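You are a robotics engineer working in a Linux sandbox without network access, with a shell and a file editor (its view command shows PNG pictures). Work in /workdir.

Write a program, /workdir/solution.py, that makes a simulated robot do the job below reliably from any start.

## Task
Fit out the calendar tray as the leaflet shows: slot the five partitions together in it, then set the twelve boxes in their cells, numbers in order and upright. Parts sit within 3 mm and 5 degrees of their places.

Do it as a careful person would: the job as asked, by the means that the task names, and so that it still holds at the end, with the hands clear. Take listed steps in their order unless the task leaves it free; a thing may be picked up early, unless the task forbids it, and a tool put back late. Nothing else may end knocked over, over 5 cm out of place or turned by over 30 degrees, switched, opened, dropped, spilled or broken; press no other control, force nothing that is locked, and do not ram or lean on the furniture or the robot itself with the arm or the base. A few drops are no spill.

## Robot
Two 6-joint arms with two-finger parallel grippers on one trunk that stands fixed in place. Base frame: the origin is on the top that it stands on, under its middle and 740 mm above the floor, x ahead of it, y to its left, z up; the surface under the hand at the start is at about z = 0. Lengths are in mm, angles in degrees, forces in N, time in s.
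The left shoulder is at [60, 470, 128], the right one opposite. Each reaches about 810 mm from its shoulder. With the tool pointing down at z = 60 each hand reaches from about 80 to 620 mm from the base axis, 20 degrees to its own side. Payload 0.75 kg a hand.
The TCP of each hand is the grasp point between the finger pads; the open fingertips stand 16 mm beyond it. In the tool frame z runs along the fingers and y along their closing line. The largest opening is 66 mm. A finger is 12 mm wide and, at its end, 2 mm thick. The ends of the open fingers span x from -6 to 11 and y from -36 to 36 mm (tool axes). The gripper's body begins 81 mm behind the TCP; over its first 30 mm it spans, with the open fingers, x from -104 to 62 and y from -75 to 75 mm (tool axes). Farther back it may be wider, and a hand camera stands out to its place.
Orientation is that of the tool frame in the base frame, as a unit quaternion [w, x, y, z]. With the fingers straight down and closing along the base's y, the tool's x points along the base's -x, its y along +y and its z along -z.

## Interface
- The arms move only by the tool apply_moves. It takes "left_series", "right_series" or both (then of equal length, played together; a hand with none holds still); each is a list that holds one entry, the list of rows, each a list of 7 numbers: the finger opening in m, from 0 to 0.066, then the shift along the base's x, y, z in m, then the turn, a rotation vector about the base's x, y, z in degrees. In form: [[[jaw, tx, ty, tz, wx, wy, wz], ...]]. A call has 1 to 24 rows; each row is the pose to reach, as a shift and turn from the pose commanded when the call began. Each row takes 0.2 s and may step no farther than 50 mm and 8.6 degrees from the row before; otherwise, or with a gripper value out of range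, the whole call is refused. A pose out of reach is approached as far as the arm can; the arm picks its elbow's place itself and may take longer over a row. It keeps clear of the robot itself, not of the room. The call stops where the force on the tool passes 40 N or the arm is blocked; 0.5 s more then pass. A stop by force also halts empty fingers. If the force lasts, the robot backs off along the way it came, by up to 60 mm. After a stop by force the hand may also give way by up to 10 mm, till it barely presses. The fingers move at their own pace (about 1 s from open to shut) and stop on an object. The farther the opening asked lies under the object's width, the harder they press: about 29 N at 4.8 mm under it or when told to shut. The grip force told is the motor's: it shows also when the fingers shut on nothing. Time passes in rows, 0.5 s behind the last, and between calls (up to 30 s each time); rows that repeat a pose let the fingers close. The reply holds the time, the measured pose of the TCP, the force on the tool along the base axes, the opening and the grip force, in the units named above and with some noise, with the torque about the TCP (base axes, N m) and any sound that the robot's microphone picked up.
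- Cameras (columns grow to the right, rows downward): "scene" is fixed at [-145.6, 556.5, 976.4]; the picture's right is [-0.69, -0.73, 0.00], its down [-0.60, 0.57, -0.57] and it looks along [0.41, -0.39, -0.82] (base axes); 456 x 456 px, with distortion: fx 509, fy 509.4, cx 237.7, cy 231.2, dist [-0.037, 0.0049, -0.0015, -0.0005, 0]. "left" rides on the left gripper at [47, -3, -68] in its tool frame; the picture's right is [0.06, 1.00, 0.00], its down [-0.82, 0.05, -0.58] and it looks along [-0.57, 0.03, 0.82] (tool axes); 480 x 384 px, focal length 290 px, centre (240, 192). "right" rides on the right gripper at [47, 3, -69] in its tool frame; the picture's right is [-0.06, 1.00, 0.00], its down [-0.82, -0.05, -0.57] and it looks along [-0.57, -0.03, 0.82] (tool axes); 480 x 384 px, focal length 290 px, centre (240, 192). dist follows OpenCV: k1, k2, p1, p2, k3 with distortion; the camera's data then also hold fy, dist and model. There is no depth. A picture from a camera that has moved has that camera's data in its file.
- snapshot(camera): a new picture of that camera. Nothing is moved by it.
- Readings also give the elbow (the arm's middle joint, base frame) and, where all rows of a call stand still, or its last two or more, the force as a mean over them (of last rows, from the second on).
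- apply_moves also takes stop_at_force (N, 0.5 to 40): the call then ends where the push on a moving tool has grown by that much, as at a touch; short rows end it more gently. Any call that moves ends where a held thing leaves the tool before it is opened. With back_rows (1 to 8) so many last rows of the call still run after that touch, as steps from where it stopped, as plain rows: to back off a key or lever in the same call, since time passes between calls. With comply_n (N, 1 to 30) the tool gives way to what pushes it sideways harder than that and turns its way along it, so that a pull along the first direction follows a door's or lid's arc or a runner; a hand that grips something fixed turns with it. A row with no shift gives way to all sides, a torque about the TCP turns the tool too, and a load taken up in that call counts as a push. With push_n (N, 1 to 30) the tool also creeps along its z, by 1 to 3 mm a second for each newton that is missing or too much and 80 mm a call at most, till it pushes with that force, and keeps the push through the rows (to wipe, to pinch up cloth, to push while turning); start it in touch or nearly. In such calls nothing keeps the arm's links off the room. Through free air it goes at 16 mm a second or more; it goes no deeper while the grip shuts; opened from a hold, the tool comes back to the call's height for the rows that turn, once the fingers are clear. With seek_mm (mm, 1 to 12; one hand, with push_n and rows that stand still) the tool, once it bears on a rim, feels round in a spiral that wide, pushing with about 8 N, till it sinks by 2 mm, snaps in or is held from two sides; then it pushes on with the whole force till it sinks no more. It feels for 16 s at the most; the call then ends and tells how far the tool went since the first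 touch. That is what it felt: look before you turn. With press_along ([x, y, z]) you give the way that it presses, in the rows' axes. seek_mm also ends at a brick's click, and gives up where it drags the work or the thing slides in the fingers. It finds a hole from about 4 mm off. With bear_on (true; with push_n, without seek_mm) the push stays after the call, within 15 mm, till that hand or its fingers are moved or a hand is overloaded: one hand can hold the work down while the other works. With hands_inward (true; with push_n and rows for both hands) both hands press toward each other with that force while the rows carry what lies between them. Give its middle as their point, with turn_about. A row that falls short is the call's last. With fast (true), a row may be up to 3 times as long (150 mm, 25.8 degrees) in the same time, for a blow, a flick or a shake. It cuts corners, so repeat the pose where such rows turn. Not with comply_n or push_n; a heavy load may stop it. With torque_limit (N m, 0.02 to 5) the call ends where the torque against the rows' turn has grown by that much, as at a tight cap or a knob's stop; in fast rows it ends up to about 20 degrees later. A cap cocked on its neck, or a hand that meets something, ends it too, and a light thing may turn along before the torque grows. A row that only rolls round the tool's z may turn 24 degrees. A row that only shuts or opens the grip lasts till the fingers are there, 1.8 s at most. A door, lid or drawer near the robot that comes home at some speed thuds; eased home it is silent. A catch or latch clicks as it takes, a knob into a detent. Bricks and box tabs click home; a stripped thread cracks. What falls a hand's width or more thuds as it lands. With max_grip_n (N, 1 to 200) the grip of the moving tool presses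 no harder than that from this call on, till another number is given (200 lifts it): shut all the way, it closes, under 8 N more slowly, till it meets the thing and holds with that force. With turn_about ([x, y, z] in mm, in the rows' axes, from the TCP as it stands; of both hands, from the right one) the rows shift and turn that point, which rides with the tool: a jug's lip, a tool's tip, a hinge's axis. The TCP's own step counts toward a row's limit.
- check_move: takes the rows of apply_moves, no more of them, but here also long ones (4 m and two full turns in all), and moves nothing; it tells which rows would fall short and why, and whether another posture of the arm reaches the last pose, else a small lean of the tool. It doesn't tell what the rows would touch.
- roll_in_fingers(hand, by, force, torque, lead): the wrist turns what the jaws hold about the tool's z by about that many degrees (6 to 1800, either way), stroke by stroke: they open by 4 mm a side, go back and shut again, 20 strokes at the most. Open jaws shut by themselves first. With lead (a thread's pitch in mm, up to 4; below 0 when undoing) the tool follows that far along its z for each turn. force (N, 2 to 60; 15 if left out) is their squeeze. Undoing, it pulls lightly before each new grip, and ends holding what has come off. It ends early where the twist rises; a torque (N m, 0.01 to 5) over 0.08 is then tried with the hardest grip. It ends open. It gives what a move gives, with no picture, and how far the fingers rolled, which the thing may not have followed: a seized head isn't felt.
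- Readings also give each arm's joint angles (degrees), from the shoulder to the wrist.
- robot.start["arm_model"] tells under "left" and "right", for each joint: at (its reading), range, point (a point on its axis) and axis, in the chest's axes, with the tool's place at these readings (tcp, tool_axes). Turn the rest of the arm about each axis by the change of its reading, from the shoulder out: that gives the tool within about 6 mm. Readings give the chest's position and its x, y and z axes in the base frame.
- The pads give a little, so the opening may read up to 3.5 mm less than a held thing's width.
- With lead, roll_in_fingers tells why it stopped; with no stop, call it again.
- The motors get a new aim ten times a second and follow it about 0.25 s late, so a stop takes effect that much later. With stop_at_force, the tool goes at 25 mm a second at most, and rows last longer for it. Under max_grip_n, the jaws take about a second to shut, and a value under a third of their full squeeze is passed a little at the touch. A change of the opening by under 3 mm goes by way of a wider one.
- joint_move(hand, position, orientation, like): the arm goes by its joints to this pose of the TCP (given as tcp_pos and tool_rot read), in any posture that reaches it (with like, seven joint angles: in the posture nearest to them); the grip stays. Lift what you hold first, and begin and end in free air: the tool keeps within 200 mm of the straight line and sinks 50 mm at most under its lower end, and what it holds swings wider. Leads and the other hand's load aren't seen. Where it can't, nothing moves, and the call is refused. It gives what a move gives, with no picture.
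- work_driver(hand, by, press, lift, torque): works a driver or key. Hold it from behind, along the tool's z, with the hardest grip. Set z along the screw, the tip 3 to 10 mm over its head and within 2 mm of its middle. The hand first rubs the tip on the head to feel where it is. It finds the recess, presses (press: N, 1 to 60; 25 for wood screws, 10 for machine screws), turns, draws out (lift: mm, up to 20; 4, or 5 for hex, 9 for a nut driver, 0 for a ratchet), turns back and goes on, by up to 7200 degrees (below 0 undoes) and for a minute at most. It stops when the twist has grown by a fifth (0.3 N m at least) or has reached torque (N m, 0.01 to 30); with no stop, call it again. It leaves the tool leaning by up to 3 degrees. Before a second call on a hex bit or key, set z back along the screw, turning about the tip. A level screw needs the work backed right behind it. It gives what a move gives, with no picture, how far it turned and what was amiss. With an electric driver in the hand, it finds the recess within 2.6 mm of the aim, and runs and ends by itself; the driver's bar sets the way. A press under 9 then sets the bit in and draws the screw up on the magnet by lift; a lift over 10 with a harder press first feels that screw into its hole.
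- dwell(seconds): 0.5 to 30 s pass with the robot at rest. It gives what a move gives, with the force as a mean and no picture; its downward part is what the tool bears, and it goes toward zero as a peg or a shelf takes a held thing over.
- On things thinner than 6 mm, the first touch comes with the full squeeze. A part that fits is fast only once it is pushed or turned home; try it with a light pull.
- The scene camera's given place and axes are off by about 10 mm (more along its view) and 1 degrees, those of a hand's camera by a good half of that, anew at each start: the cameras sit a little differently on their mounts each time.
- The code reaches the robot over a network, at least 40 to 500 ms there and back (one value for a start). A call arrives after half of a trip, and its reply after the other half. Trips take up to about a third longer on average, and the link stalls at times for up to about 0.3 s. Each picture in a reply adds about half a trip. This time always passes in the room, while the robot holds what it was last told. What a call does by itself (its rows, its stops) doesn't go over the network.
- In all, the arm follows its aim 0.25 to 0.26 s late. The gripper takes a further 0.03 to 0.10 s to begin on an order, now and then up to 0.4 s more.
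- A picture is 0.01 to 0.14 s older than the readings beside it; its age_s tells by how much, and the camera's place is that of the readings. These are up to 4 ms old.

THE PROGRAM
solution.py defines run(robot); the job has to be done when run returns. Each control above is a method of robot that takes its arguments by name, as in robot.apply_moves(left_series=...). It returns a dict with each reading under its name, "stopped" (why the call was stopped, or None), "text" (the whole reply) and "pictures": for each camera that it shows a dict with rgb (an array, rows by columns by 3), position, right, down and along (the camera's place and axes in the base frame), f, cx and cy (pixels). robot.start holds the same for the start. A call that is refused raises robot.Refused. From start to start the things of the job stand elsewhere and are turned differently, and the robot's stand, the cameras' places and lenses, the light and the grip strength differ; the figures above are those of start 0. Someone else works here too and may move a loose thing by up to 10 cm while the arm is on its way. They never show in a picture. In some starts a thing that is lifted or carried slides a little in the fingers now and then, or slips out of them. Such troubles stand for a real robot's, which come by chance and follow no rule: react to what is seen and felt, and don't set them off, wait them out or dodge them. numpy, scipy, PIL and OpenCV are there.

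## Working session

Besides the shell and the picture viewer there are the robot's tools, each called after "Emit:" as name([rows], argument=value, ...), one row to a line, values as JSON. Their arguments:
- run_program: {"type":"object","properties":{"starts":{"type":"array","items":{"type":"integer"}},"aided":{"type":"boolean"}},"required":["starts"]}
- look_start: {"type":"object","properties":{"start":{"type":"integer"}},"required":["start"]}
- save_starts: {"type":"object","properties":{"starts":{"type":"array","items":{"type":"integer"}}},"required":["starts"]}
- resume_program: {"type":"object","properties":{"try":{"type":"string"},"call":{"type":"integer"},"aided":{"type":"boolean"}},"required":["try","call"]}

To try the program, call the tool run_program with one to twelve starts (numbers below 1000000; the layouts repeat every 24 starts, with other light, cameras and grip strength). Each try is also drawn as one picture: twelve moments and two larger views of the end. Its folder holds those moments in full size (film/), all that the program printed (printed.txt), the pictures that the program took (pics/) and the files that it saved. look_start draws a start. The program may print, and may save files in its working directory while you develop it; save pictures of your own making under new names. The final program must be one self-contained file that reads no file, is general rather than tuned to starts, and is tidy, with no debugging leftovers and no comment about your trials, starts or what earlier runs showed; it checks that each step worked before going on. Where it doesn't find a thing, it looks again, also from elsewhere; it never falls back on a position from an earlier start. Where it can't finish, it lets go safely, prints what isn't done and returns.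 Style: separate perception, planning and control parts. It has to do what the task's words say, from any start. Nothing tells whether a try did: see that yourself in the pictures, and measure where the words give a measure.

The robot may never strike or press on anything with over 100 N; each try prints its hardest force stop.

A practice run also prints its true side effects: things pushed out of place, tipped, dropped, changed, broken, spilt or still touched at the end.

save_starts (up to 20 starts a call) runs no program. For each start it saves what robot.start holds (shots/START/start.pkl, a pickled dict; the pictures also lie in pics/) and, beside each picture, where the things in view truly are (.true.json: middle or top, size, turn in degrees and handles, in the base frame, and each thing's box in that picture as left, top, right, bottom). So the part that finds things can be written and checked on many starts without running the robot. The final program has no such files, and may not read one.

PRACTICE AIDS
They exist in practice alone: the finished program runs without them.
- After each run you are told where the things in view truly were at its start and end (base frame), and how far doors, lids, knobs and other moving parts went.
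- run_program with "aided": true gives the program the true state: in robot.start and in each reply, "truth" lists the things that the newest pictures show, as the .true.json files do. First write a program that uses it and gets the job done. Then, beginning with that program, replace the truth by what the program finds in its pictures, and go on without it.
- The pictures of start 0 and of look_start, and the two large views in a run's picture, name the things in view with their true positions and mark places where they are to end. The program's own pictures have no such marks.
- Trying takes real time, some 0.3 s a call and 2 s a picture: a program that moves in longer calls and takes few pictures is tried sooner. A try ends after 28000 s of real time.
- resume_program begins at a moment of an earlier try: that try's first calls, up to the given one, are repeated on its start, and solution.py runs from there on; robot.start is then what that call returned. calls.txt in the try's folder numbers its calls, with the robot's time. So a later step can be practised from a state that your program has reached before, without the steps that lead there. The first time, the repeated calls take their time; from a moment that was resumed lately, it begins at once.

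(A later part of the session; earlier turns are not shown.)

```bash
cd /workdir && cat src/e_world.py src/f_kinematics.py
```

```text
# =====================================================================================
# Perception: what is known of the table
# =====================================================================================

class World:
    """The tray, the leaflet, the parts and the hands, as the pictures so far have shown them."""

    def __init__(self, arms):
        self.arms = arms
        self.calibration = Calibration({arm.side: arm.kinematics for arm in arms})
        self.tray, self.leaflet, self.parts = self.calibration.tray, None, []

    def hand(self, arm):
        return self.calibration.hand(arm.side, arm.joints)

    def place_of(self, seat):
        return self.tray.pose @ seat.pose

    def free_seats(self, kinds=KINDS):
        return [seat for seat in SEATS if seat.kind in kinds and all(part.seat is not seat for part in self.parts)]

    def loose(self):
        return [part for part in self.parts if not part.seat]

    def bodies(self):
        return [self.tray, *self.parts]

    def surroundings(self):
        """The leaflet, the wall behind it, the robot's mast and the arms' bases."""
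        posts = [((0, 0), 24, 900), ((0, 0), 42, 100), *((arm.kinematics.shoulder, 60, 160) for arm in self.arms)]
        fixed = [Frame(np.eye(4), [block((at[0] - half, at[0] + half), (at[1] - half, at[1] + half), (0, top), BLACK)
                                   for at, half, top in posts])]
        if self.leaflet:
            foot = flat_pose(*self.leaflet.pose[:2, 3], 0, yaw_of(self.leaflet.pose))
            fixed += [Frame(self.leaflet.pose, [block((-210, 210), (0, 150), (0, 297), WHITE)]),
                      Frame(foot, [block((-900, 900), (205, 500), (0, 900), GREY)])]
        return fixed

    def bare_spots(self, part):
        """Places before and behind the tray with room for a box."""
        obstacles = Obstacles(self.others(part) + self.surroundings())
        spots = apply(self.tray.pose, [(x, y, 10) for x in range(-200, 201, 25) for y in (-190, -165, -140, 140, 160)])
        return [spot[:2] for spot in spots if obstacles.distance(spot[None]) > 44]

    def view(self, arm, picture):
        """A hand's picture, without what the hands hide."""
        view = View(picture, Frame(self.hand(arm)), arm.mount, arm.tint)
        view.side, view.joints = arm.side, arm.joints
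        view.cover_fingers(arm.opening)
        for other in self.arms:
            if other is not arm and view.project(self.hand(other)[:3, 3])[1] > 150:
                view.cover(self.hand(other), finger_shape(other.opening), 4)
        return view

    def refresh(self, views):
        for view in views:
            view.carrier.pose = self.calibration.hand(view.side, view.joints)

    def fittings(self):
        """The tray and the partitions in it: what the hands are measured against."""
        return [self.tray, *(part for part in self.parts if part.seat and not part.is_box)]

    def calibrate(self, view):
        """Learns from a view of the tray where the hand is; tells whether the view confirmed the tray."""
        fit = Fit([(view, body, self.bodies()) for body in self.fittings()], [self.calibration.expect(view)]).run(45)
        agreement, outline = fit.agreement(self.tray)
        if agreement > 0.7 and outline > 60:
            self.calibration.learn(view, fit)
        self.refresh([view])
        return agreement > 0.7 and outline > 60

    def find_tray(self, views):
        spotted = sorted(((*spot_tray(view), view) for view in views), key=lambda spot: -spot[0])
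        for index, (_, self.tray.pose, view) in enumerate(spotted[:6]):
            if self.calibrate(view):
                for rating, _, other in spotted[index + 1:]:
                    if rating > 0.8:
                        self.calibrate(other)
                return True
        return False

    def find_leaflet(self, views):
        leaflet = Frame(self.tray.pose @ pose((0, 205, 4), rotation((-30, 0, 0))), LEAFLET)
        prior = Prior(leaflet, leaflet.pose, spread(15, 15, 1, 2, 0.2, 3))
        Fit([(view, leaflet, [leaflet, *self.bodies()]) for view in views], [prior]).run(40)
        self.leaflet = leaflet

    def others(self, part):
        return [body for body in self.bodies() if body is not part]

    def refine(self, view, part):
        """Fits a standing part where it is believed to be; tells whether it is there."""
        for leeway in (3, 7):
            trial = fit_part(view, Part(part.kind, part.pose), self.others(part), leeway)
            if trial.agreement > (0.7 if part.is_box else 0.6):
                part.pose = trial.pose
                return True
        return False

    def recognise(self, view, part):
        """Finds out anew what a loose part is and how it stands; if it is gone, what else the view shows."""
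        best = fit_part(view, identify(view, lookalikes(part), self.others(part)), self.others(part), leeway=2)
        if best.agreement < 0.7 or not credible(best):
            self.update([view], doubted=part)
            return False
        part.kind, part.shape, part.pose = best.kind, best.shape, best.pose
        return True

    def update(self, views, doubted=None):
        """Forgets the loose parts that aren't where the views should show them, and finds those not known."""
        for part in self.loose():
            clear = [view for view in views if clearness(view, [part]) > 0.7]
            if part is doubted or clear and not any(self.refine(view, part) for view in clear):
                self.parts.remove(part)
        self.parts += find_parts(views, self.parts, self.tray)

    def _fit_load(self, arm, views, leeway):
        """Fits the hands to the tray and the load to its hand, in which it may have slid by `leeway` mm."""
        part, scene = arm.load, self.bodies()
        priors = [self.calibration.expect(view) for view in views]
        part.pose = views[0].carrier.pose @ inverse(arm.grip)
        sliding = (spread(leeway, 0.4, leeway, 0.5 * leeway, 2 * leeway, 2 * leeway) if part.is_box
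                   else spread(leeway, 0.3, leeway, 0.5, leeway, 0.3))
        transfer = step_transfer(inverse(arm.grip @ pose(PINCH)))
        priors.append(Prior(part, inverse(arm.grip), transfer @ sliding @ transfer.T, views[0].carrier))
        fit = Fit([(view, body, scene) for view in views for body in (part, *self.fittings())], priors)
        return fit.run(min(8 * leeway, 45))

    def _fit_seated(self, part, views, leeway):
        """Fits the hands to the tray and a part to its place there, over which it may stand by `leeway` mm."""
        priors = [self.calibration.expect(view) for view in views]
        tilts = np.minimum(leeway / (RAD * part.kind.size[1::-1]), 4 if part.is_box else (0.7, 4))
        priors.append(Prior(part, part.pose, spread(1, 1, leeway, *tilts, 2 if part.is_box else 0.3)))
        sights = [(view, body, self.bodies()) for view in views for body in dict.fromkeys((part, *self.fittings()))]
        return Fit(sights, priors).run(min(8 * leeway, 45))

    def measure_seated(self, part, views):
        """Measures a part that has been let go in the tray; tells whether the views showed it there."""
        last = part.pose
        for part.pose, leeway in ((self.place_of(part.seat), 2), (last, 6)):
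            fit = self._fit_seated(part, views, leeway)
            if (fit.agreement(part)[0] > 0.65
                    and all(fit.confirms(part, view, 0.55) and fit.confirms(self.tray, view, 0.4) for view in views)):
                return True
        part.pose = last
        return False

    def track(self, arm, views, leeway):
        """Measures the hands and the load, the holding hand's view first; tells whether the views agreed."""
        for allowed in (leeway, 2.5 * leeway):
            fit = self._fit_load(arm, views, allowed)
            if all(fit.confirms(arm.load, view, 0.55) and fit.confirms(self.tray, view, 0.4) for view in views):
                for view in views:
                    self.calibration.learn(view, fit)
                arm.grip = inverse(arm.load.pose) @ self.hand(arm)
                return True
        return False


# =====================================================================================
# Planning: the arms' kinematics
# =====================================================================================

DOWN = np.diag([-1.0, 1.0, -1.0])
MOVING_JOINTS = [0, 1, 3, 4, 5, 6]


def hand_pose(x, y, z, yaw, lean=0.0):
    """The fingers point down, or by `lean` toward where the camera looks; it looks toward `yaw`."""
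    return pose((x, y, z), rotation((0, 0, yaw)) @ rotation((0, -lean, 0)) @ DOWN)


class Kinematics:
    """Closed forms for one arm, with the elbow up. The left arm mirrors the right one."""

    def __init__(self, model, chest):
        points, tcp = np.array(model["point"]), np.array(model["tcp"])
        upper = points[3] - points[1]
        self.shoulder = points[1] + np.round(chest)
        self.lengths = [np.linalg.norm(v) for v in (upper, points[5] - points[3], tcp - points[5])]
        self.crank = math.degrees(math.atan2(math.hypot(*upper[:2]), upper[2])) - model["at"][1]
        self.mirror = np.diag([1.0, round(model["axis"][0][2]), 1.0])
        self.limits = np.array(model["range"], float)[MOVING_JOINTS]
        self.limits[2, 0] = 20

    def joint_places(self, joints):
        """Shoulder, elbow and wrist."""
        swing, upper, fore = RAD * np.array([joints[0], joints[1] + self.crank, joints[1] + joints[2]])
        radial = self.mirror @ (math.cos(swing), math.sin(swing), 0)
        links = [length * (radial * math.sin(angle) + (0, 0, math.cos(angle)))
                 for length, angle in zip(self.lengths, (upper, fore))]
        return np.cumsum([self.shoulder, *links], axis=0)

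    def forward(self, joints):
        turn = rotation((0, 0, joints[0])) @ rotation((0, joints[1] + joints[2], 0)) @ rotation((0, 0, joints[3]))
        turn = self.mirror @ turn @ rotation((0, joints[4], 0)) @ rotation((0, 0, joints[5])) @ self.mirror
        return pose(self.joint_places(joints)[2] + self.lengths[2] * turn[:, 2], turn)

    def solve(self, hands):
        """The joint angles for one pose of the tool or for many; NaN where it is too far."""
        upper, fore, tool = self.lengths
        wrist = (hands[..., :3, 3] - tool * hands[..., :3, 2] - self.shoulder) @ self.mirror
        turn = self.mirror @ hands[..., :3, :3] @ self.mirror
        x, y, z = np.moveaxis(wrist, -1, 0)
        span, swing, slope = np.linalg.norm(wrist, axis=-1), np.arctan2(y, x), np.arctan2(np.hypot(x, y), z)
        with np.errstate(invalid="ignore"):
            raised = slope - np.arccos((upper ** 2 + span ** 2 - fore ** 2) / (2 * upper * span))
            pitch = slope + np.arccos((fore ** 2 + span ** 2 - upper ** 2) / (2 * fore * span))
        c, s, cp, sp = np.cos(swing), np.sin(swing), np.cos(pitch), np.sin(pitch)
        forearm = np.stack([c * cp, s * cp, -sp, -s, c, 0 * c, c * sp, s * sp, cp], -1)
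        rest = forearm.reshape(turn.shape) @ turn
        shoulder = raised - self.crank * RAD
        return np.stack([swing, shoulder, pitch - shoulder, np.arctan2(rest[..., 1, 2], rest[..., 0, 2]),
                         np.arccos(rest[..., 2, 2].clip(-1, 1)),
                         np.arctan2(rest[..., 2, 1], -rest[..., 2, 0])], -1) / RAD

    def within_reach(self, hand):
        """The pose, drawn toward the shoulder if it would stretch the elbow too far."""
        wrist = hand[:3, 3] - self.lengths[2] * hand[:3, 2] - self.shoulder
        farthest = np.linalg.norm(self.joint_places([0, 0, self.limits[2, 0] + 8])[2] - self.shoulder)
        return shifted(hand, unit(wrist) * min(0, farthest - np.linalg.norm(wrist)))

    def slack(self, joints):
        """How many degrees the joints stay within their ranges; negative where a pose is out of reach."""
        room = np.minimum(joints - self.limits[:, 0], self.limits[:, 1] - joints)
        room[..., 4] = np.minimum(room[..., 4], joints[..., 4] - 10)
        return np.nan_to_num(room.min(-1), nan=-99)

    def sweep(self, start, goal, shares):
        """Poses on the way between two: the tool swings round the shoulder and turns as the joints would."""
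        ends = np.array([start, goal])
        joints = self.solve(ends)
        x, y, z = (ends[:, :3, 3] - self.shoulder).T
        states = np.c_[np.hypot(x, y), np.arctan2(y, x), z, joints]
        return [pose(self.shoulder + (radius * math.cos(angle), radius * math.sin(angle), height),
                     self.forward(between)[:3, :3])
                for radius, angle, height, *between in states[0] + np.outer(shares, states[1] - states[0])]
```

```bash
cd /workdir && cat src/g_planning.py src/h_control.py
```

```text
# =====================================================================================
# Planning: grips, routes and viewpoints
# =====================================================================================

PINCH = np.array([3.0, 0.0, 9.0])
TRAVEL_HEIGHT = 82.0
CLUTTER_HEIGHT = FLOOR + KNOB_TOP
ROW_SHIFT, ROW_TURN = 42.0, 7.5

Grips = namedtuple("Grips", "hands costs")
Move = namedtuple("Move", "arm grip target seat")


def open_for(kind):
    """The opening with which the fingers come and go."""
    return 18.0 if kind.colour == GREY else 32.0


def grips_of(kind):
    """The hand's poses in a part's frame: on a box's knob, or on a partition's upper edge."""
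    leans = range(-30, 31, 5)
    if kind.colour == GREY:
        spots = (-45, -30, -15, 0, 15, 30, 45) if kind is LONG else (-50, -6, 0, 6, 50)
        options = [(x, 0, CARD_HEIGHT - (13 if kind is SHORT and abs(x) > 20 else 17), yaw, lean)
                   for x in spots for yaw in (0, 180) for lean in leans]
    else:
        options = [(0, KNOB_AT, KNOB_TOP - 4 + abs(lean) / 25, yaw, lean) for yaw in range(0, 360, 10) for lean in leans]
    return Grips(np.array([hand_pose(*option) @ pose(-PINCH) for option in options]),
                 np.array([abs(x) / 15 + ((lean + 5) / 15) ** 2 for x, _, _, _, lean in options]))


def edge_points(shape, spacing):
    edges = np.concatenate([solid.edges for solid in shape])
    return np.concatenate([np.linspace(a, b, 2 + int(np.linalg.norm(b - a) / spacing))[:-1] for a, b in edges])


def in_rows(way):
    """Cuts a way, given as a function of the shares done, into steps that fit a row each."""
    trial = way(np.linspace(0, 1, 7))
    steps = np.array([difference(a, b) for a, b in zip(trial, trial[1:])]).reshape(-1, 2, 3)
    count = math.ceil(len(steps) * np.max(np.linalg.norm(steps, axis=2) / (ROW_SHIFT, ROW_TURN)) + 1e-6)
    return way(np.arange(1, count + 1) / count)


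def straight(start, goal, pace=ROW_SHIFT):
    """The rows from one pose to another, `pace` mm long at most and with turns to match."""
    change = difference(start, goal)
    limits = pace, min(ROW_TURN, pace / 3)
    count = max(1, math.ceil(np.max(np.linalg.norm(change.reshape(2, 3), axis=1) / limits)))
    return [displaced(start, change * (i + 1) / count) for i in range(count)]


def entry_path(kind, target, toward, wrist):
    """A part's poses on its way into the tray, the first just over it and the last well inside.

    It goes in with one end or corner first, a little short of the wall. The wrist alone then
    swings it to that wall, so that the wall and not the aim decides where the rest comes down.
    """
    box = kind.colour != GREY
    way = np.sign(apply(inverse(target), toward)) * (1, box, 0)
    lip, rise, first, short_by, lean_on = (CARD_HEIGHT - BOX_BEVEL, 4, 1.5, 1.0, 1.5) if box else (RIM - FLOOR, 10, 3, 1.0, 1.2)
    tilt = np.cross((0, 0, 1), way * rise / kind.size) / RAD
    swung = tilt - np.cross((0, 0, 1), way * (short_by + lean_on) / wrist[2]) / RAD
    stages = [(-short_by, -6, tilt), (-short_by, first, tilt), (lean_on, first + 2, swung), (lean_on, 12, swung),
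              (0, 14, np.zeros(3))]
    return [target @ pose(way * along + (0, 0, lip - depth)) @ turned_about(way * kind.size / 2, turn)
            for along, depth, turn in stages]


class Obstacles:
    """The faces of many convex solids, to measure how far points keep from them."""

    def __init__(self, bodies):
        solids = [(body.pose, solid) for body in bodies for solid in body.shape]
        self.normals = np.concatenate([solid.normals @ placed[:3, :3].T for placed, solid in solids])
        self.offsets = np.concatenate([solid.offsets + solid.normals @ placed[:3, :3].T @ placed[:3, 3]
                                       for placed, solid in solids])
        self.starts = np.cumsum([0] + [len(solid.offsets) for _, solid in solids[:-1]])

    def distance(self, points):
        return np.maximum.reduceat(points @ self.normals.T - self.offsets, self.starts, axis=1).min()


class Planner:
    """Chooses how the arms take, carry and watch the parts. All poses are true ones."""

    BODY_POINTS = edge_points(GRIPPER_BODY, 30)

    def __init__(self, arms, world):
        self.arms, self.world = arms, world
        self.grips = {kind: grips_of(kind) for kind in KINDS}

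    def _slack(self, arm, hands):
        return arm.kinematics.slack(self.world.calibration.joints(arm.side, hands))

    def _obstacles(self, arm, beside=None, hands=()):
        """All that an arm must keep clear of, save one part; `hands` are poses of the other hand."""
        bodies = [body for body in self.world.bodies() if body not in (beside, arm.load)]
        gripper = GRIPPER_BODY + finger_shape(WIDEST)
        return Obstacles(bodies + self.world.surroundings() + [Frame(hand, gripper) for hand in hands])

    def _room(self, arm, hand, points, obstacles):
        """How far the given points of the hand, and with a margin the bulk of the arm, keep clear."""
        body = apply(hand, self.BODY_POINTS)
        forearm = np.linspace(*arm.kinematics.joint_places(arm.kinematics.solve(hand))[1:], 6)
        return min(obstacles.distance(apply(hand, points)), obstacles.distance(body) - 8,
                   body[:, 2].min() - CLUTTER_HEIGHT - 8, obstacles.distance(forearm) - 50)

    def _costs(self, arm, kind, places):
        """For each of these places of a part and each grip, how awkward it is; infinite if out of reach.

        A stretched elbow counts against a grip: it makes the hand's height uncertain.
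        """
        grips = self.grips[kind]
        hands = np.asarray(places)[:, None] @ grips.hands
        joints = self.world.calibration.joints(arm.side, hands)
        slack = np.minimum(arm.kinematics.slack(joints), self._slack(arm, raised(hands, TRAVEL_HEIGHT)))
        stretch = np.maximum(0, 68 - joints[..., 2]) / 14
        return np.where(slack > 3, grips.costs / 2 + 2 * np.exp(-slack / 8) + stretch ** 2, np.inf)

    def _leg(self, part, start, target):
        """The best cost, arm and grip that take a part from one place to another; None if there is none."""
        costs = np.array([self._costs(arm, part.kind, [start, target]).sum(0) for arm in self.arms])
        fingers = edge_points(finger_shape(open_for(part.kind)), 5)
        obstacles = self._obstacles(self.arms[0], beside=part)
        for side, index in zip(*np.unravel_index(np.argsort(costs, axis=None), costs.shape)):
            arm, grip = self.arms[side], self.grips[part.kind].hands[index]
            if np.isinf(costs[side, index]):
                break
            if all(self._room(arm, place @ grip, fingers, obstacles) > 2.5 for place in (start, target)):
                return costs[side, index], arm, grip
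        return None

    def _stopovers(self, part, seat):
        """Where a part may wait for a new grip: a partition in free grooves, a box on the bare table."""
        if not part.is_box:
            return [(self.world.place_of(other), other) for other in self.world.free_seats([part.kind])
                    if other is not seat]
        return [(flat_pose(x, y, 0, yaw), None) for x, y in self.world.bare_spots(part) for yaw in range(0, 360, 30)]

    def next_move(self, part, seat):
        """Takes a part to its seat if one easy grip does it, or else to a stopover; None if nothing does."""
        target = self.world.place_of(seat)
        direct = self._leg(part, part.pose, target)
        best, bar = (Move(*direct[1:], target, seat), direct[0] - 3) if direct else (None, np.inf)
        stopovers = self._stopovers(part, seat) if bar > 0 else []
        if stopovers:
            places = [part.pose, target] + [place for place, _ in stopovers]
            costs = np.array([self._costs(arm, part.kind, places) for arm in self.arms])
            totals = sum((costs[:, end, None] + costs[:, 2:]).min((0, 2)) for end in (0, 1))
            totals += [np.linalg.norm(place[:2, 3] - target[:2, 3]) / 1000 for place, _ in stopovers]
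            for index in np.argsort(totals)[:40]:
                if totals[index] >= bar:
                    break
                place, groove = stopovers[index]
                first, second = self._leg(part, part.pose, place), self._leg(part, place, target)
                if first and second and first[0] + second[0] < bar:
                    return Move(*first[1:], place, groove)
        return best

    def awkwardness(self, part):
        return min(self._costs(arm, part.kind, [part.pose]).min() for arm in self.arms)

    def entry(self, arm, target, attempt):
        """The load's way into the tray; the end that leads changes from one attempt to the next."""
        shoulder, wrist = arm.kinematics.shoulder, apply(arm.grip, (0, 0, -arm.kinematics.lengths[2]))
        paths = [entry_path(arm.load.kind, target, toward, wrist) for toward in (shoulder, 2 * target[:3, 3] - shoulder)]
        paths = [path for path in paths if self._slack(arm, raised(path[0] @ arm.grip, 40)) > 1] or paths[:1]
        return paths[attempt % len(paths)]

    def pressing(self, part, target):
        """The arm, and its pose at the end, that presses a part's highest end home with shut fingers."""
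        if part.is_box:
            spot, yaws = (0, KNOB_AT, KNOB_TOP), range(0, 360, 30)
        else:
            spot, yaws = (math.copysign(part.kind.size[0] / 2 - 30, part.pose[2, 0]), 0, CARD_HEIGHT), (90, -90)
        fingers = edge_points(finger_shape(0), 5)
        for lean, yaw, arm in itertools.product((0, -10, 10, -20, 20), yaws, self.arms):
            hand = target @ hand_pose(*spot, yaw, lean) @ pose(-FINGERTIP)
            if (self._slack(arm, np.array([hand, raised(hand, TRAVEL_HEIGHT)])).min() > 5
                    and self._room(arm, raised(hand, 2), fingers, self._obstacles(arm, beside=part)) > 1):
                return arm, hand
        return None, None

    def _carried_points(self, arm):
        points = edge_points(finger_shape(arm.opening), 12)
        if arm.load:
            points = np.vstack([points, apply(inverse(arm.grip), edge_points(arm.load.shape[:1], 20)),
                                apply(inverse(arm.grip), edge_points(arm.load.shape, 300))])
        return points

    def aloft(self, arm, hand, height=TRAVEL_HEIGHT):
        """The pose lifted, if need be, till the fingers and their load are at this height."""
        return raised(hand, max(0, height - apply(hand, self._carried_points(arm))[:, 2].min()))

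    def _ways(self, arm, start, goal):
        """Ways over everything between two poses, the plainest first."""
        kinematics = arm.kinematics
        for extra, hubs in itertools.product((0, 30, 70), ((), (1,), (0,), (0, 1))):
            ends = [kinematics.within_reach(self.aloft(arm, hand, TRAVEL_HEIGHT + extra))
                    for hand in (start, raised(goal, 10))]
            corners = [ends[0], *(self._at_hub(arm, ends[end]) for end in hubs), ends[1]]
            way = ends[:1] + [kinematics.within_reach(hand) for a, b in zip(corners, corners[1:])
                              for hand in in_rows(lambda shares: kinematics.sweep(a, b, shares))]
            if self._slack(arm, np.array(way)).min() > min(0, self._slack(arm, start)) - 1:
                yield way

    def route(self, arm, goal):
        """The rows that lift the hand, take it over everything and lower it to the goal; None if blocked."""
        if self._slack(arm, goal) < 0:
            return None
        start, points = self.world.hand(arm), self._carried_points(arm)
        obstacles = self._obstacles(arm, hands=[self.world.hand(other) for other in self.arms if other is not arm])
        for margin in (12, 4):
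            for way in self._ways(arm, start, goal):
                at_first, at_last = (self._room(arm, hand, points, obstacles) - 2 for hand in (way[0], way[-1]))
                if all(self._room(arm, hand, points, obstacles) > min(margin, at_first, max(at_last, 0)) for hand in way):
                    return straight(start, way[0]) + way[1:] + straight(way[-1], goal)
        return None

    @staticmethod
    def _at_hub(arm, hand):
        """The hand as it is turned on the wrist, drawn back to the open space before the shoulder."""
        joints = arm.kinematics.solve(hand)
        hub = arm.kinematics.forward(np.array([min(joints[0], 35), 0, 85, *joints[3:]]))
        return arm.kinematics.within_reach(raised(hub, max(hand[2, 3], 170) - hub[2, 3]))

    def viewpoint(self, arm, point, options, hands=()):
        """The first of the options (bearing, slope, distance) from which an open hand can look at a point."""
        obstacles, fingers = self._obstacles(arm, hands=hands), edge_points(finger_shape(WIDEST), 12)
        for bearing, slope, distance in options:
            turn = hand_pose(0, 0, 0, bearing, 72 - slope)[:3, :3]
            camera = point - distance * rotation((0, 0, bearing)) @ rotation((0, slope, 0))[:, 0]
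            hand = pose(camera - turn @ arm.mount[:3, 3], turn)
            if (self._slack(arm, hand) > 8 and self.aloft(arm, hand)[2, 3] == hand[2, 3]
                    and self._room(arm, hand, fingers, obstacles) > 25):
                yield hand


# =====================================================================================
# Control
# =====================================================================================

class Trouble(Exception):
    """A step didn't work."""


def tool_pose(reply, side):
    w, x, y, z = reply[f"{side}_tool_rot"]
    return pose(reply[f"{side}_tcp_pos"], Rotation.from_quat([x, y, z, w]).as_matrix())


def camera_pose(picture):
    axes = np.array([picture["right"], picture["down"], picture["along"]]).T
    return pose(picture["position"], Rotation.from_matrix(axes).as_matrix())


class Arm:
    """One arm: what it reads, where it is meant to be, what it was told for that, and what it holds."""

    def __init__(self, side, start):
        self.side, self.sign = side, 1 if side == "right" else -1
        self.kinematics = Kinematics(start["arm_model"][side], start["chest position"])
        self.read, self.opening = tool_pose(start, side), start[f"{side}_opening"]
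        self.given_mount = inverse(self.read) @ camera_pose(start["pictures"][side])
        self.mount, self.tint = self.given_mount, 0
        self.jaw, self.heading, self.bias = WIDEST, np.zeros(6), np.zeros(6)
        self.load = self.grip = self.source = None
        self.resume()

    @property
    def joints(self):
        return self.kinematics.solve(self.read)

    @property
    def holds(self):
        """Whether the shut fingers stand as far apart as they do on the load."""
        return self.load is not None and abs(self.opening - (12.5 if self.load.is_box else 2.6)) < 1.8

    def posed(self, x, y, z, yaw, lean):
        """A pose that is given for the right hand, mirrored for the left one."""
        return hand_pose(x, y * self.sign, z, yaw * self.sign, lean)

    def resume(self):
        """Goes on from where the arm stands, when its last command isn't known."""
        self.meant, self.trips = self.read, 0
        self.told = self.command_for(self.read)

    def command_for(self, goal):
        """The command under which the arm moves on to a pose, in spite of its joints' sag and friction."""
        joints = self.kinematics.solve(goal)
        change = joints - self.kinematics.solve(self.meant)
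        self.meant, self.heading = goal, np.where(np.abs(change) > 0.03, np.sign(change), self.heading)
        lever = math.sin(RAD * (joints[1] + self.kinematics.crank)) + math.sin(RAD * (joints[1] + joints[2]))
        sag = np.array([0, 0.9 * lever - 0.1, 0.33, 0, 0.05, 0])
        play = np.array([0.1, 0.23 + 0.6 * lever, 0.45, 0.12, 0.18, 0.15])
        return displaced(self.kinematics.forward(joints - sag + play * self.heading), self.bias)

    def learn_bias(self, gain):
        """Takes up a share of the miss that the arm shows in free air."""
        miss = gain * difference(self.read, self.meant)
        self.bias, self.meant = self.bias + miss, displaced(self.meant, -miss)

    def row(self, command):
        change = difference(self.told, command)
        return [self.jaw / 1000, *(change[:3] / 1000).tolist(), *change[3:].tolist()]


class Driver:
    """Moves the arms and takes the pictures."""

    ROWS_A_CALL = 20
    BLOCKED_LAG = 7.0
    RUN_UP = np.array([0, 0.6, 0.6, 0, -1.2, 0])

    def __init__(self, robot, world):
        self.robot, self.world = robot, world

    def snapshot(self, arm):
        picture = self.robot.snapshot(camera=arm.side)["pictures"][arm.side]
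        arm.read = camera_pose(picture) @ inverse(arm.given_mount)
        return picture

    def look(self, arm):
        return self.world.view(arm, self.snapshot(arm))

    def _play(self, paths):
        """Runs arms through poses in terms of their readings."""
        commands = {}
        for arm, path in paths.items():
            corners = [arm.told, *(arm.command_for(goal) for goal in path + path[-1:])]
            commands[arm] = [row for a, b in zip(corners, corners[1:]) for row in straight(a, b)]
        count = max(len(rows) for rows in commands.values())
        for first in range(0, count, self.ROWS_A_CALL):
            series, before = {}, {arm: arm.told for arm in commands}
            for arm, rows in commands.items():
                rows = (rows + rows[-1:] * count)[first:min(first + self.ROWS_A_CALL, count)]
                series[f"{arm.side}_series"], arm.told = [[arm.row(row) for row in rows]], rows[-1]
            try:
                reply = self.robot.apply_moves(**series)
            except self.robot.Refused as refusal:
                for arm in paths:
                    arm.told, arm.meant = before[arm], arm.read
                raise Trouble(f"the move was refused: {refusal}") from refusal
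            for arm in self.world.arms:
                arm.read, arm.opening = tool_pose(reply, arm.side), reply[f"{arm.side}_opening"]
            if reply["stopped"]:
                for arm in paths:
                    arm.resume()
                raise Trouble(f"the move was stopped: {reply['stopped']}")

    def _reading_for(self, arm, hand):
        return arm.kinematics.forward(self.world.calibration.joints(arm.side, arm.kinematics.within_reach(hand)))

    def travel(self, routes):
        """Takes arms through free air along routes of true poses."""
        self._play({arm: [self._reading_for(arm, hand) for hand in route] for arm, route in routes.items()})
        for arm in routes:
            arm.trips += 1
            arm.learn_bias(max(0.25, 1 / arm.trips))

    def _creep(self, arm, readings, pace):
        corners = [arm.meant, *readings]
        self._play({arm: [row for a, b in zip(corners, corners[1:]) for row in straight(a, b, pace)]})

    def glide(self, arm, hands, pace=3.0):
        """Takes a hand through true poses by `pace` mm a row; it may bear on things."""
        self._creep(arm, [self._reading_for(arm, hand) for hand in hands], pace)

    def lower(self, arm, hand, heights):
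        """Comes straight down over a true pose through these heights; tells whether the way was free."""
        for height in heights:
            if self.held_up(arm):
                return False
            self.glide(arm, [raised(hand, height)])
        return not self.held_up(arm)

    def home_in(self, arm, hand, heights):
        """Comes down over a true pose in free air and corrects its aim at these heights.

        Shoulder and elbow take a run-up to each, so that they slide the same way as on the way ahead.
        """
        for height in heights:
            goal = self._reading_for(arm, raised(hand, height))
            run_up = arm.kinematics.forward(arm.kinematics.solve(goal) - self.RUN_UP)
            self._creep(arm, [run_up, run_up, goal], pace=3)
            if height < heights[0] and self.held_up(arm):
                raise Trouble("something is in the way")
            arm.learn_bias(0.5)

    def make_up_depth(self, arm):
        """Pushes on by as much as the hand has stayed over its aim."""
        lag = arm.read[2, 3] - arm.meant[2, 3]
        if lag > 1.5:
            self._creep(arm, [raised(arm.meant, -min(lag, 4))], pace=1)

    def held_up(self, arm):
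        return arm.read[2, 3] - arm.meant[2, 3] > self.BLOCKED_LAG

    def lift(self, arm, height):
        """Goes straight up from where the hand stands, slowly at first."""
        hand, arm.meant = self.world.hand(arm), arm.read
        self.glide(arm, [raised(hand, min(height, 10))])
        if height > 10:
            self.glide(arm, [raised(hand, height)], pace=6)

    def set_jaw(self, arm, opening):
        """Opens or shuts the fingers with the joints at ease."""
        arm.jaw, arm.heading = opening, np.zeros(6)
        self._play({arm: [arm.meant] * 2})
```

```bash
cd /workdir && cat src/i_job.py; cat dev/hooks.py dev/full.py dev/e11.py dev/mk.sh dev/ed.py
```

```text
# =====================================================================================
# The job
# =====================================================================================

# Poses (x, y, z, yaw, lean) of the right hand.
REST = (250, -350, 240, 0, 0)
SURVEY = [(300, -190, 280, -165, -20), (340, -170, 280, 150, -20), (220, -270, 280, 100, -20),
          (380, -270, 280, 70, -10), (380, -390, 280, 30, -10), (360, -510, 280, -10, -15), (260, -350, 280, -95, -15)]


class Job:
    ROUNDS, TRIES_A_KIND, TRIES_A_SEARCH, TRIES_AN_ENTRY, TRIES_A_PRESS = 3, 4, 8, 6, 5
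    SURELY_INSIDE = 11.0

    def __init__(self, robot):
        self.arms = [Arm(side, robot.start) for side in ("left", "right")]
        self.world = World(self.arms)
        self.planner, self.driver = Planner(self.arms, self.world), Driver(robot, self.world)

    # ---- Getting about and looking

    def other(self, arm):
        return self.arms[1 - self.arms.index(arm)]

    def go(self, arm, goal):
        route = self.planner.route(arm, goal)
        if not route:
            raise Trouble("there is no free way")
        self.driver.travel({arm: route})

    def rest(self, *arms):
        """Takes these hands out of the way; where one is hemmed in, the other hand makes room first."""
        for arm in arms:
            if np.linalg.norm(difference(arm.read, arm.posed(*REST))[:3]) > 40:
                if not self.planner.route(arm, arm.posed(*REST)):
                    self.go(self.other(arm), self.other(arm).posed(*REST))
                self.go(arm, arm.posed(*REST))

    def aim_camera(self, arm, point, options, hands=()):
        """Takes a hand to the first of these viewpoints that it can get to; tells whether there was one."""
        arm.jaw = WIDEST
        for hand in itertools.islice(self.planner.viewpoint(arm, point, options, hands), 5):
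            route = self.planner.route(arm, hand)
            if route:
                self.driver.travel({arm: route})
                return True
        return False

    def look_at(self, point, options):
        """A view of a point by the nearer hand that can take one."""
        for arm in sorted(self.arms, key=lambda arm: np.linalg.norm(point - arm.kinematics.shoulder)):
            if not arm.load:
                if not self.other(arm).load:
                    self.rest(self.other(arm))
                if self.aim_camera(arm, point, options):
                    return self.driver.look(arm)
        raise Trouble("there is no place to look from")

    def scan(self, turn):
        """Views of the whole table, with the hands turned by so many degrees from their usual way."""
        views = []
        for x, y, z, yaw, lean in SURVEY:
            routes = {arm: self.planner.route(arm, arm.posed(x, y, z, yaw + turn, lean)) for arm in self.arms}
            routes = {arm: route for arm, route in routes.items() if route}
            if routes:
                self.driver.travel(routes)
                views += [self.driver.look(arm) for arm in routes]
        self.rest(*self.arms)
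        return views

    def survey(self):
        """Finds the cameras' true places, the tray, the arms' errors, the leaflet and the parts."""
        self.rest(*self.arms)
        views = self.scan(0)
        for arm in self.arms:
            own = [view for view in views if view.side == arm.side]
            arm.mount, arm.tint = locate_camera(own, arm.mount), table_tint(own)
            for view in own:
                view.mount, view.tint = arm.mount, arm.tint
                view.cover_fingers(WIDEST)
        if not self.world.find_tray(views) and not self.world.find_tray(self.scan(20)):
            raise Trouble("the tray isn't to be seen")
        for arm in self.arms:
            for bearing, distance in ((40, 290), (90, 250), (130, 270), (0, 220)):
                options = [(arm.sign * (bearing + aside), slope, distance)
                           for aside in (0, 15, -15) for slope in (60, 50, 70)]
                if self.aim_camera(arm, self.world.tray.pose[:3, 3], options):
                    self.world.calibrate(self.driver.look(arm))
            self.rest(arm)
        self.world.calibration.anchor()
        self.world.refresh(views)
        self.world.find_leaflet(views)
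        self.world.update(views)

    def examine(self, part, attempt):
        """Looks at a loose part from close by; tells whether it, or one like it, stands there."""
        turns = np.roll((90, -90, 60, -60, 120, -120, 30, -30, 150, -150, 0, 180), -2 * attempt)
        view = self.look_at(part.middle, [(yaw_of(part.pose) + turn, slope, distance)
                                          for distance in (230, 290) for turn in turns for slope in (55, 65, 45)])
        return self.world.recognise(view, part)

    def find(self, kind):
        """A loose part of this kind that has just been seen from close by."""
        examined = []
        for attempt in range(self.TRIES_A_SEARCH):
            alike = [part for part in self.world.loose() if part.kind.colour == kind.colour and part not in examined
                     and self.planner.awkwardness(part) < np.inf]
            if alike:
                part = min(alike, key=lambda part: (part.kind is not kind, self.planner.awkwardness(part)))
                examined.append(part)
                if self.examine(part, attempt) and part.kind is kind:
                    return part
            else:
                self.world.update(self.scan(15 * (-1) ** attempt))
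        raise Trouble(f"no {kind.name} is to be seen")

    # ---- Handling

    def pick(self, part, move):
        arm, driver = move.arm, self.driver
        self.rest(self.other(arm))
        arm.jaw, believed = WIDEST, part.pose
        self.go(arm, self.planner.aloft(arm, part.pose @ move.grip))
        if not self.world.refine(driver.look(arm), part) or np.abs(step_between(believed, part.pose)).max() > 12:
            raise Trouble("it isn't where it was")
        arm.jaw, hand = open_for(part.kind), part.pose @ move.grip
        driver.home_in(arm, hand, (28, 17, 7) if part.is_box else (40, 29))
        if not driver.lower(arm, hand, (0,) if part.is_box else (14, 0)):
            raise Trouble("something is in the fingers' way")
        driver.set_jaw(arm, 0)
        arm.load, arm.grip, arm.source = part, inverse(part.pose) @ self.world.hand(arm), (part.pose, part.seat)
        part.seat = None
        self.check_grip(arm)
        driver.lift(arm, 36)
        self.check_grip(arm)

    @staticmethod
    def check_grip(arm):
        if not arm.holds:
            raise Trouble("it isn't in the fingers")

    def sight(self, arm, watchers, leeway):
        """Measures the load against the tray, and with that its place in the hand."""
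        self.check_grip(arm)
        if not self.world.track(arm, [self.driver.look(each) for each in (arm, *watchers)], leeway):
            raise Trouble("it can't be made out in the hand")

    def post_watcher(self, arm, target):
        """Puts the other hand where it sees the load from the side, which the holding hand doesn't."""
        options = [(yaw_of(target) + turn, slope, distance) for distance in (240, 280, 320) for slope in (45, 35)
                   for turn in (60, -60, 120, -120, 45, -45, 135, -135, 30, -30, 150, -150)]
        hands = [raised(target @ arm.grip, height) for height in (0, 40, 80)]
        posted = self.aim_camera(self.other(arm), apply(target, (0, 0, 45)), options, hands)
        return [self.other(arm)] if posted else []

    def insert(self, arm, watchers, target, attempt):
        """One try at bringing the load so far into its place in the tray that it can be let go."""
        driver, part, path = self.driver, arm.load, self.planner.entry(arm, target, attempt)
        driver.home_in(arm, path[0] @ arm.grip, (20,))
        self.sight(arm, watchers, leeway=3)
        driver.home_in(arm, path[0] @ arm.grip, (10, 0))
        driver.glide(arm, [placed @ arm.grip for placed in path[1:]], pace=2)
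        if not part.is_box:
            driver.make_up_depth(arm)
            self.check_entry(arm, watchers, target)
        driver.lower(arm, target @ arm.grip, (10, -1))
        part.pose = self.world.hand(arm) @ inverse(arm.grip)
        if step_between(target, part.pose)[2] > self.SURELY_INSIDE:
            self.check_entry(arm, watchers, target)

    def check_entry(self, arm, watchers, target):
        """Looks whether the load has entered; if not, turns it level, so that it won't wedge on its way out."""
        self.sight(arm, watchers, leeway=3)
        if not has_entered(arm.load, target):
            self.driver.glide(arm, [raised(target, foot_heights(arm.load, target).max() + 1) @ arm.grip], pace=2)
            raise Trouble("it has caught on an edge")

    def press(self, part, target):
        arm, hand = self.planner.pressing(part, target)
        if arm is None:
            raise Trouble("no hand can press it home")
        self.rest(self.other(arm))
        arm.jaw, proud = 0, foot_heights(part, target).max()
        self.go(arm, self.planner.aloft(arm, hand))
        self.driver.home_in(arm, hand, (proud + 20, proud + 8))
        self.driver.lower(arm, hand, [*np.arange(proud - 6, 0, -8), -3])
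        self.driver.lift(arm, 36)

    def seated_view(self, part, turn):
        """A view of a part in the tray from its side; `turn` picks another one."""
        turns = np.roll((70, -70, 110, -110, 50, -50, 130, -130), -turn)
        return self.look_at(part.middle, [(yaw_of(part.pose) + aside, slope, distance)
                                          for distance in (230, 290) for aside in turns for slope in (50, 60, 40)])

    def settle(self, part, views):
        """Sees that a part which was let go in the tray has gone home, and presses it there if it hasn't."""
        target = self.world.place_of(part.seat)
        for attempt in range(self.TRIES_A_PRESS):
            if self.world.measure_seated(part, views):
                if sits_at(part, target):
                    part.pose = target
                    return
                if has_entered(part, target):
                    self.press(part, target)
            views = [self.seated_view(part, attempt)]
        part.seat = None
        raise Trouble("it hasn't gone home")

    def set_down(self, arm, target):
        """Stands the load on the table or in its rack."""
        self.driver.home_in(arm, target @ arm.grip, (55,))
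        self.sight(arm, [], leeway=3)
        self.driver.home_in(arm, target @ arm.grip, (35, 16))
        self.driver.lower(arm, target @ arm.grip, (6, -2))
        arm.load.pose = target

    def place(self, arm, target, seat):
        part = arm.load
        above = target if seat is None else raised(self.planner.entry(arm, target, 0)[0], 30)
        self.go(arm, self.planner.aloft(arm, above @ arm.grip))
        if seat is None:
            self.set_down(arm, target)
            self.let_go(arm)
            return
        watchers = self.post_watcher(arm, target)
        for attempt in range(self.TRIES_AN_ENTRY):
            try:
                self.insert(arm, watchers, target, attempt)
                break
            except Trouble:
                if not arm.holds or attempt + 1 == self.TRIES_AN_ENTRY:
                    raise
                self.driver.lift(arm, (target @ arm.grip)[2, 3] + 70 - self.world.hand(arm)[2, 3])
        self.let_go(arm)
        part.seat = seat
        self.settle(part, [self.driver.look(each) for each in (arm, *watchers)])

    def let_go(self, arm):
        arm.meant = arm.read
        self.driver.set_jaw(arm, open_for(arm.load.kind))
        arm.load = None
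        self.driver.lift(arm, 36)

    def lay_down(self, arm):
        """Brings the load down on bare table till it bears there, wherever it hangs in the hand, and lets go."""
        for x, y in self.world.bare_spots(arm.load):
            spot = flat_pose(x, y, 0, yaw_of(arm.load.pose))
            route = self.planner.route(arm, self.planner.aloft(arm, spot @ arm.grip))
            if route:
                self.driver.travel({arm: route})
                self.driver.lower(arm, spot @ arm.grip, range(60, -9, -6))
                arm.load.pose = spot
                self.let_go(arm)
                return
        raise Trouble("there is no room to put it down")

    def free_hands(self):
        """After a trouble, puts what the hands still hold back where it came from."""
        for arm in self.arms:
            if arm.holds:
                self.rest(self.other(arm))
                try:
                    self.place(arm, *arm.source)
                except Trouble:
                    if arm.holds:
                        self.lay_down(arm)
            if arm.load:
                arm.load.pose = arm.source[0]
                self.let_go(arm)

    # ---- The steps

    def fill(self, kind):
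        """Brings a part of this kind to the farthest of its free seats, which leaves the nearer ones as stopovers."""
        part = self.find(kind)
        seat = max(self.world.free_seats([kind]),
                   key=lambda seat: np.linalg.norm(self.world.place_of(seat)[:2, 3] - part.pose[:2, 3]))
        while part.seat is not seat:
            move = self.planner.next_move(part, seat)
            if move is None:
                raise Trouble("no hand can take it there")
            self.pick(part, move)
            self.place(move.arm, move.target, move.seat)

    def inspect(self, kinds):
        """Sees that the seated parts of these kinds are still home."""
        tray = self.world.tray.pose
        views = [self.look_at(apply(tray, (along, 0, RIM)), [(yaw_of(tray) + turn + aside, slope, 270)
                                                             for aside in (0, 25, -25) for slope in (55, 65, 45)])
                 for along, turn in ((-30, 40), (30, 140))]
        for part in [part for part in self.world.parts if part.seat and part.kind in kinds]:
            self.settle(part, views)

    def attempt(self, name, step, *arguments):
        """Runs a step with free hands; tells whether it worked."""
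        try:
            self.free_hands()
            step(*arguments)
            return True
        except Trouble as trouble:
            print(f"{name}: {trouble}")
            return False

    def complete(self, kinds, must_wait):
        """Fills the seats of these kinds in their order; where they `must_wait`, none is passed over."""
        for _ in range(self.ROUNDS):
            for kind in kinds:
                failures = 0
                while self.world.free_seats([kind]) and failures < self.TRIES_A_KIND:
                    failures += not self.attempt(kind.name, self.fill, kind)
                if must_wait and self.world.free_seats([kind]):
                    break
            if self.attempt("inspection", self.inspect, kinds) and not self.world.free_seats(kinds):
                return True
        return not self.world.free_seats(kinds)

    def run(self):
        if self.attempt("survey", self.survey) and self.complete((LONG, SHORT), must_wait=True):
            self.complete(BOXES, must_wait=False)

    def finish(self):
        """Takes the hands away, empty, and says what is left to do."""
        for _ in range(3):
            if self.attempt("withdrawing", self.rest, *self.arms):
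                break
        missing = [seat.kind.name for seat in self.world.free_seats()]
        print(f"Not done: {', '.join(missing)}." if missing else "The tray is fitted out.")


def run(robot):
    job = Job(robot)
    try:
        job.run()
    finally:
        job.finish()
import builtins
def show(name,views,fit=None,bodies=()):
    sheet(name+'.png',[draw(v,fit.samples if fit else (),bodies,scale=2) for v in views],min(len(views),2))
ST={'r':None,'stat':Counter()}
def N(): return ST['r'].n
def hook(cls,name):
    def deco(f):
        old=getattr(cls,name); setattr(cls,name,lambda s,*a,**k: f(old,s,*a,**k))
    return deco
@hook(Driver,'_play')
def _(old,s,paths,**kw):
    try: return old(s,paths,**kw)
    finally:
        for a in paths: say(f'   [{N()}] {a.side[0]} at',a.read[:3,3],'miss',difference(a.meant,a.read),'F',np.round(s.robot.last[a.side+'_force']).astype(int),a.opening,*(['rel',step_between(ST['t'],s.world.hand(a)@inverse(a.grip))] if a.load and ST.get('t') is not None else []))
@hook(World,'_fit_load')
def _(old,s,arm,views,leeway):
    g0=arm.grip; f=old(s,arm,views,leeway); p=arm.load
    say(f'  [{N()}] follow',leeway,np.array([f.agreement(b,v) for v in views for b in (p,s.tray)]).ravel(),'slid',step_between(inverse(g0),inverse(views[0].carrier.pose)@p.pose),'rel',step_between(ST['t'],p.pose) if ST.get('t') is not None else '')
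    if not all(f.confirms(b,v,.55 if b is p else .4) for b in (p,s.tray) for v in views) or ST.get('pics'): show(f'{N()}follow{leeway}',views,f)
    return f
@hook(World,'refine')
def _(old,s,v,p):
    p0=p.pose; r=old(s,v,p); say(f'  [{N()}] refine',p.kind.name,r,step_between(p0,p.pose))
    if not r or ST.get('pics'): show(f'{N()}refine',[v],None,[p])
    return r
@hook(World,'recognise')
def _(old,s,v,p):
    p0,k=p.pose,p.kind; r=old(s,v,p); say(f'  [{N()}] recognise',k.name,'->',p.kind.name,r,step_between(p0,p.pose))
    if not r or k is not p.kind or ST.get('pics'): show(f'{N()}recognise',[v],None,[p]); ST['stat']['notthere' if not r else 'otherkind' if k is not p.kind else 'pics']+=1
    return r
@hook(World,'update')
def _(old,s,views,doubted=None):
    b=list(s.parts); old(s,views,doubted)
    say(f'  [{N()}] update: gone',[p.kind.name for p in b if p not in s.parts],'new',[(p.kind.name,*np.round(p.pose[:2,3]).astype(int).tolist(),round(yaw_of(p.pose)),round(float(p.agreement),2)) for p in s.parts if p not in b])
@hook(World,'calibrate')
def _(old,s,v):
    r=old(s,v); say('  calibrate',v.side,r); return r
@hook(Job,'pick')
def _(old,s,part,move):
    ST['t']=None; say(f'== [{N()}]',part.kind.name,move.arm.side,'from',part.pose[:2,3],round(yaw_of(part.pose)),'to',move.target[:2,3],'seat' if move.seat else 'table','grip',move.grip[:3,3],'lean',round(180-tilt_of(move.grip)))
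    old(s,part,move)
@hook(Job,'place')
def _(old,s,arm,target,seat):
    ST['t']=target; old(s,arm,target,seat); ST['t']=None
@hook(World,'_fit_seated')
def _(old,s,p,views,leeway):
    f=old(s,p,views,leeway); t=s.place_of(p.seat)
    say(f'  [{N()}] seated',p.kind.name,leeway,np.array([f.agreement(b,v) for v in views for b in (p,s.tray)]).ravel(),'rel',step_between(t,p.pose),'sits',sits_at(p,t))
    if not sits_at(p,t) or f.agreement(p)[0]<.65 or not all(f.confirms(b,v,.55 if b is p else .4) for b in (p,s.tray) for v in views) or ST.get('pics'): show(f'{N()}seated{leeway}',views,f)
    return f
@hook(Job,'press')
def _(old,s,p,t):
    say(f'  [{N()}] PRESS',p.kind.name); ST['stat']['press'+p.kind.name[0]]+=1; old(s,p,t)
@hook(Job,'insert')
def _(old,s,arm,watchers,target,attempt):
    key=('B' if arm.load.is_box else 'P')+str(attempt)
    try: old(s,arm,watchers,target,attempt); ST['stat'][key+'+']+=1
    except Trouble as t: say(f'  [{N()}] INSERT FAILED',t); ST['stat'][key+'-']+=1; raise
@hook(Job,'fill')
def _(old,s,kind):
    try: old(s,kind)
    except Trouble as t: say(f'[{N()}] TROUBLE',kind.name,t); raise
    dump((N(),s),f'ck{16-len(s.world.free_seats())}.pkl')
@hook(Job,'inspect')
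def _(old,s,kinds):
    say(f'== [{N()}] INSPECT'); n=N(); old(s,kinds); ST['stat']['insp'+str(N()-n)]+=1
@hook(Job,'survey')
def _(old,s):
    old(s); say('survey: tray',s.world.tray.pose[:3,3],len(s.world.parts),'parts'); dump((N(),s),'ck_survey.pkl')
def dev_run(robot,body,ck=None):
    r=ST['r']=Spy(robot); t0=time.process_time()
    if ck: r.n,j=undump('/workdir/runs/'+ck,r)
    else: j=Job(r)
    try: body(j)
    except BaseException: say(traceback.format_exc()); print(traceback.format_exc()[-400:])
    finally:
        r.save(); print('free',len(j.world.free_seats()),'calls',r.n,'cpu',round(time.process_time()-t0),dict(sorted(ST['stat'].items())))
def body(j):
    try: j.run()
    finally: j.finish()
def run(robot): dev_run(robot,body)
# entry variants with injected side offsets
EXP={'v':'E','off':0.}
_entry_path=entry_path
def entry_path(kind,target,toward,wrist):
    if kind.colour!=GREY: return _entry_path(kind,target,toward,wrist)
    way=np.sign(apply(inverse(target),toward))*(1,0,0); L=kind.size[0]; v=EXP['v']
    lip,rise,first,short_by,lean_on=RIM-FLOOR,10,3,1.0,1.2
    tilt=np.cross((0,0,1),way*rise/kind.size)/RAD
    swung=tilt-np.cross((0,0,1),way*(short_by+lean_on)/wrist[2])/RAD
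    axis=rotation(swung)@(wrist-way*kind.size/2); sway=axis/axis[2]*2/L/RAD
    stages=[(-short_by,-6,tilt),(-short_by,first,tilt),(lean_on,first+2,swung)]
    stages=[(a,0,d,t) for a,d,t in stages]
    roll=np.array([1/wrist[2],0,0])/RAD
    def st(side,depth): return (lean_on,side,depth,swung+roll*side)
    if v=='D': stages+=[st(3.5*(-1)**i*(i<8),5+10*(i+1)/9) for i in range(9)]
    if v=='E': stages+=[st(0,11)]+[st(4.5*(-1)**i*(i<4),11+4*(i+1)/5) for i in range(5)]
    if v=='F': stages+=[st(0,15)]
    return [target@pose(way*along+(0,EXP['off']+side,lip-depth))@turned_about(way*kind.size/2,turn) for along,side,depth,turn in stages]
_insert=Job.insert
@hook(Job,'check_entry')
def _(old,s,arm,watchers,target):
    if not EXP.get('on'): return old(s,arm,watchers,target)
    ok='+'
    try: old(s,arm,watchers,target)
    except Trouble as t: ok='-' if 'caught' in str(t) else '?'
    p=arm.load; ends=apply(inverse(target)@p.pose,[(-p.kind.size[0]/2,0,0),(p.kind.size[0]/2,0,0)])
    lead=np.sign(apply(inverse(target),arm.kinematics.shoulder))[0]*(-1)**EXP['att']
    if lead>0: ends=ends[::-1]
    say('TRIAL',p.kind.name[0],arm.side[0],EXP['v'],EXP['off'],EXP['att'],ok,'x %.1f'%(lead*ends[:,0].mean()),'lead y %.1f z %.1f trail y %.1f z %.1f'%tuple(ends[:,1:].ravel()),'J3 %d'%arm.joints[2])
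    ST['stat'][EXP['v']+ok]+=1
    if ok=='+': s.driver.glide(arm,[raised(target,foot_heights(p,target).max()+1)@arm.grip],pace=2)
    raise Trouble('trial')
RNG=np.random.default_rng()
def insert(s,arm,watchers,target,attempt):
    if attempt==0 and not arm.load.is_box:
        for v in RNG.permutation(list('DEF'*3)):
            EXP.update(v=str(v),off=float(RNG.choice([-1.2,0,1.2])),att=int(RNG.integers(2)),on=True)
            try: _insert(s,arm,watchers,target,EXP['att'])
            except Trouble as t:
                if 'trial' not in str(t): raise
            finally: EXP['on']=False
            s.driver.lift(arm,(target@arm.grip)[2,3]+70-s.world.hand(arm)[2,3])
    EXP.update(v='E',off=0.)
    _insert(s,arm,watchers,target,attempt)
Job.insert=insert
def body(j):
    j.survey()
    for kind in (LONG,LONG,SHORT,SHORT): j.fill(kind)
def run(robot): dev_run(robot,body)
#!/bin/bash
cd /workdir; cat src/*.py dev/wrap.py "$@" > solution.py; python -m pyflakes solution.py 2>/dev/null; python -c "import ast;ast.parse(open('solution.py').read())"
def sub(f,a,b):
    f='/workdir/'+f; s=open(f).read(); assert s.count(a)==1,(f,a,s.count(a)); open(f,'w').write(s.replace(a,b))
def between(f,a,b,new):
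    f='/workdir/'+f; s=open(f).read(); i=s.index(a); k=s.index(b,i) if b else len(s); open(f,'w').write(s[:i]+new+s[k:])
```

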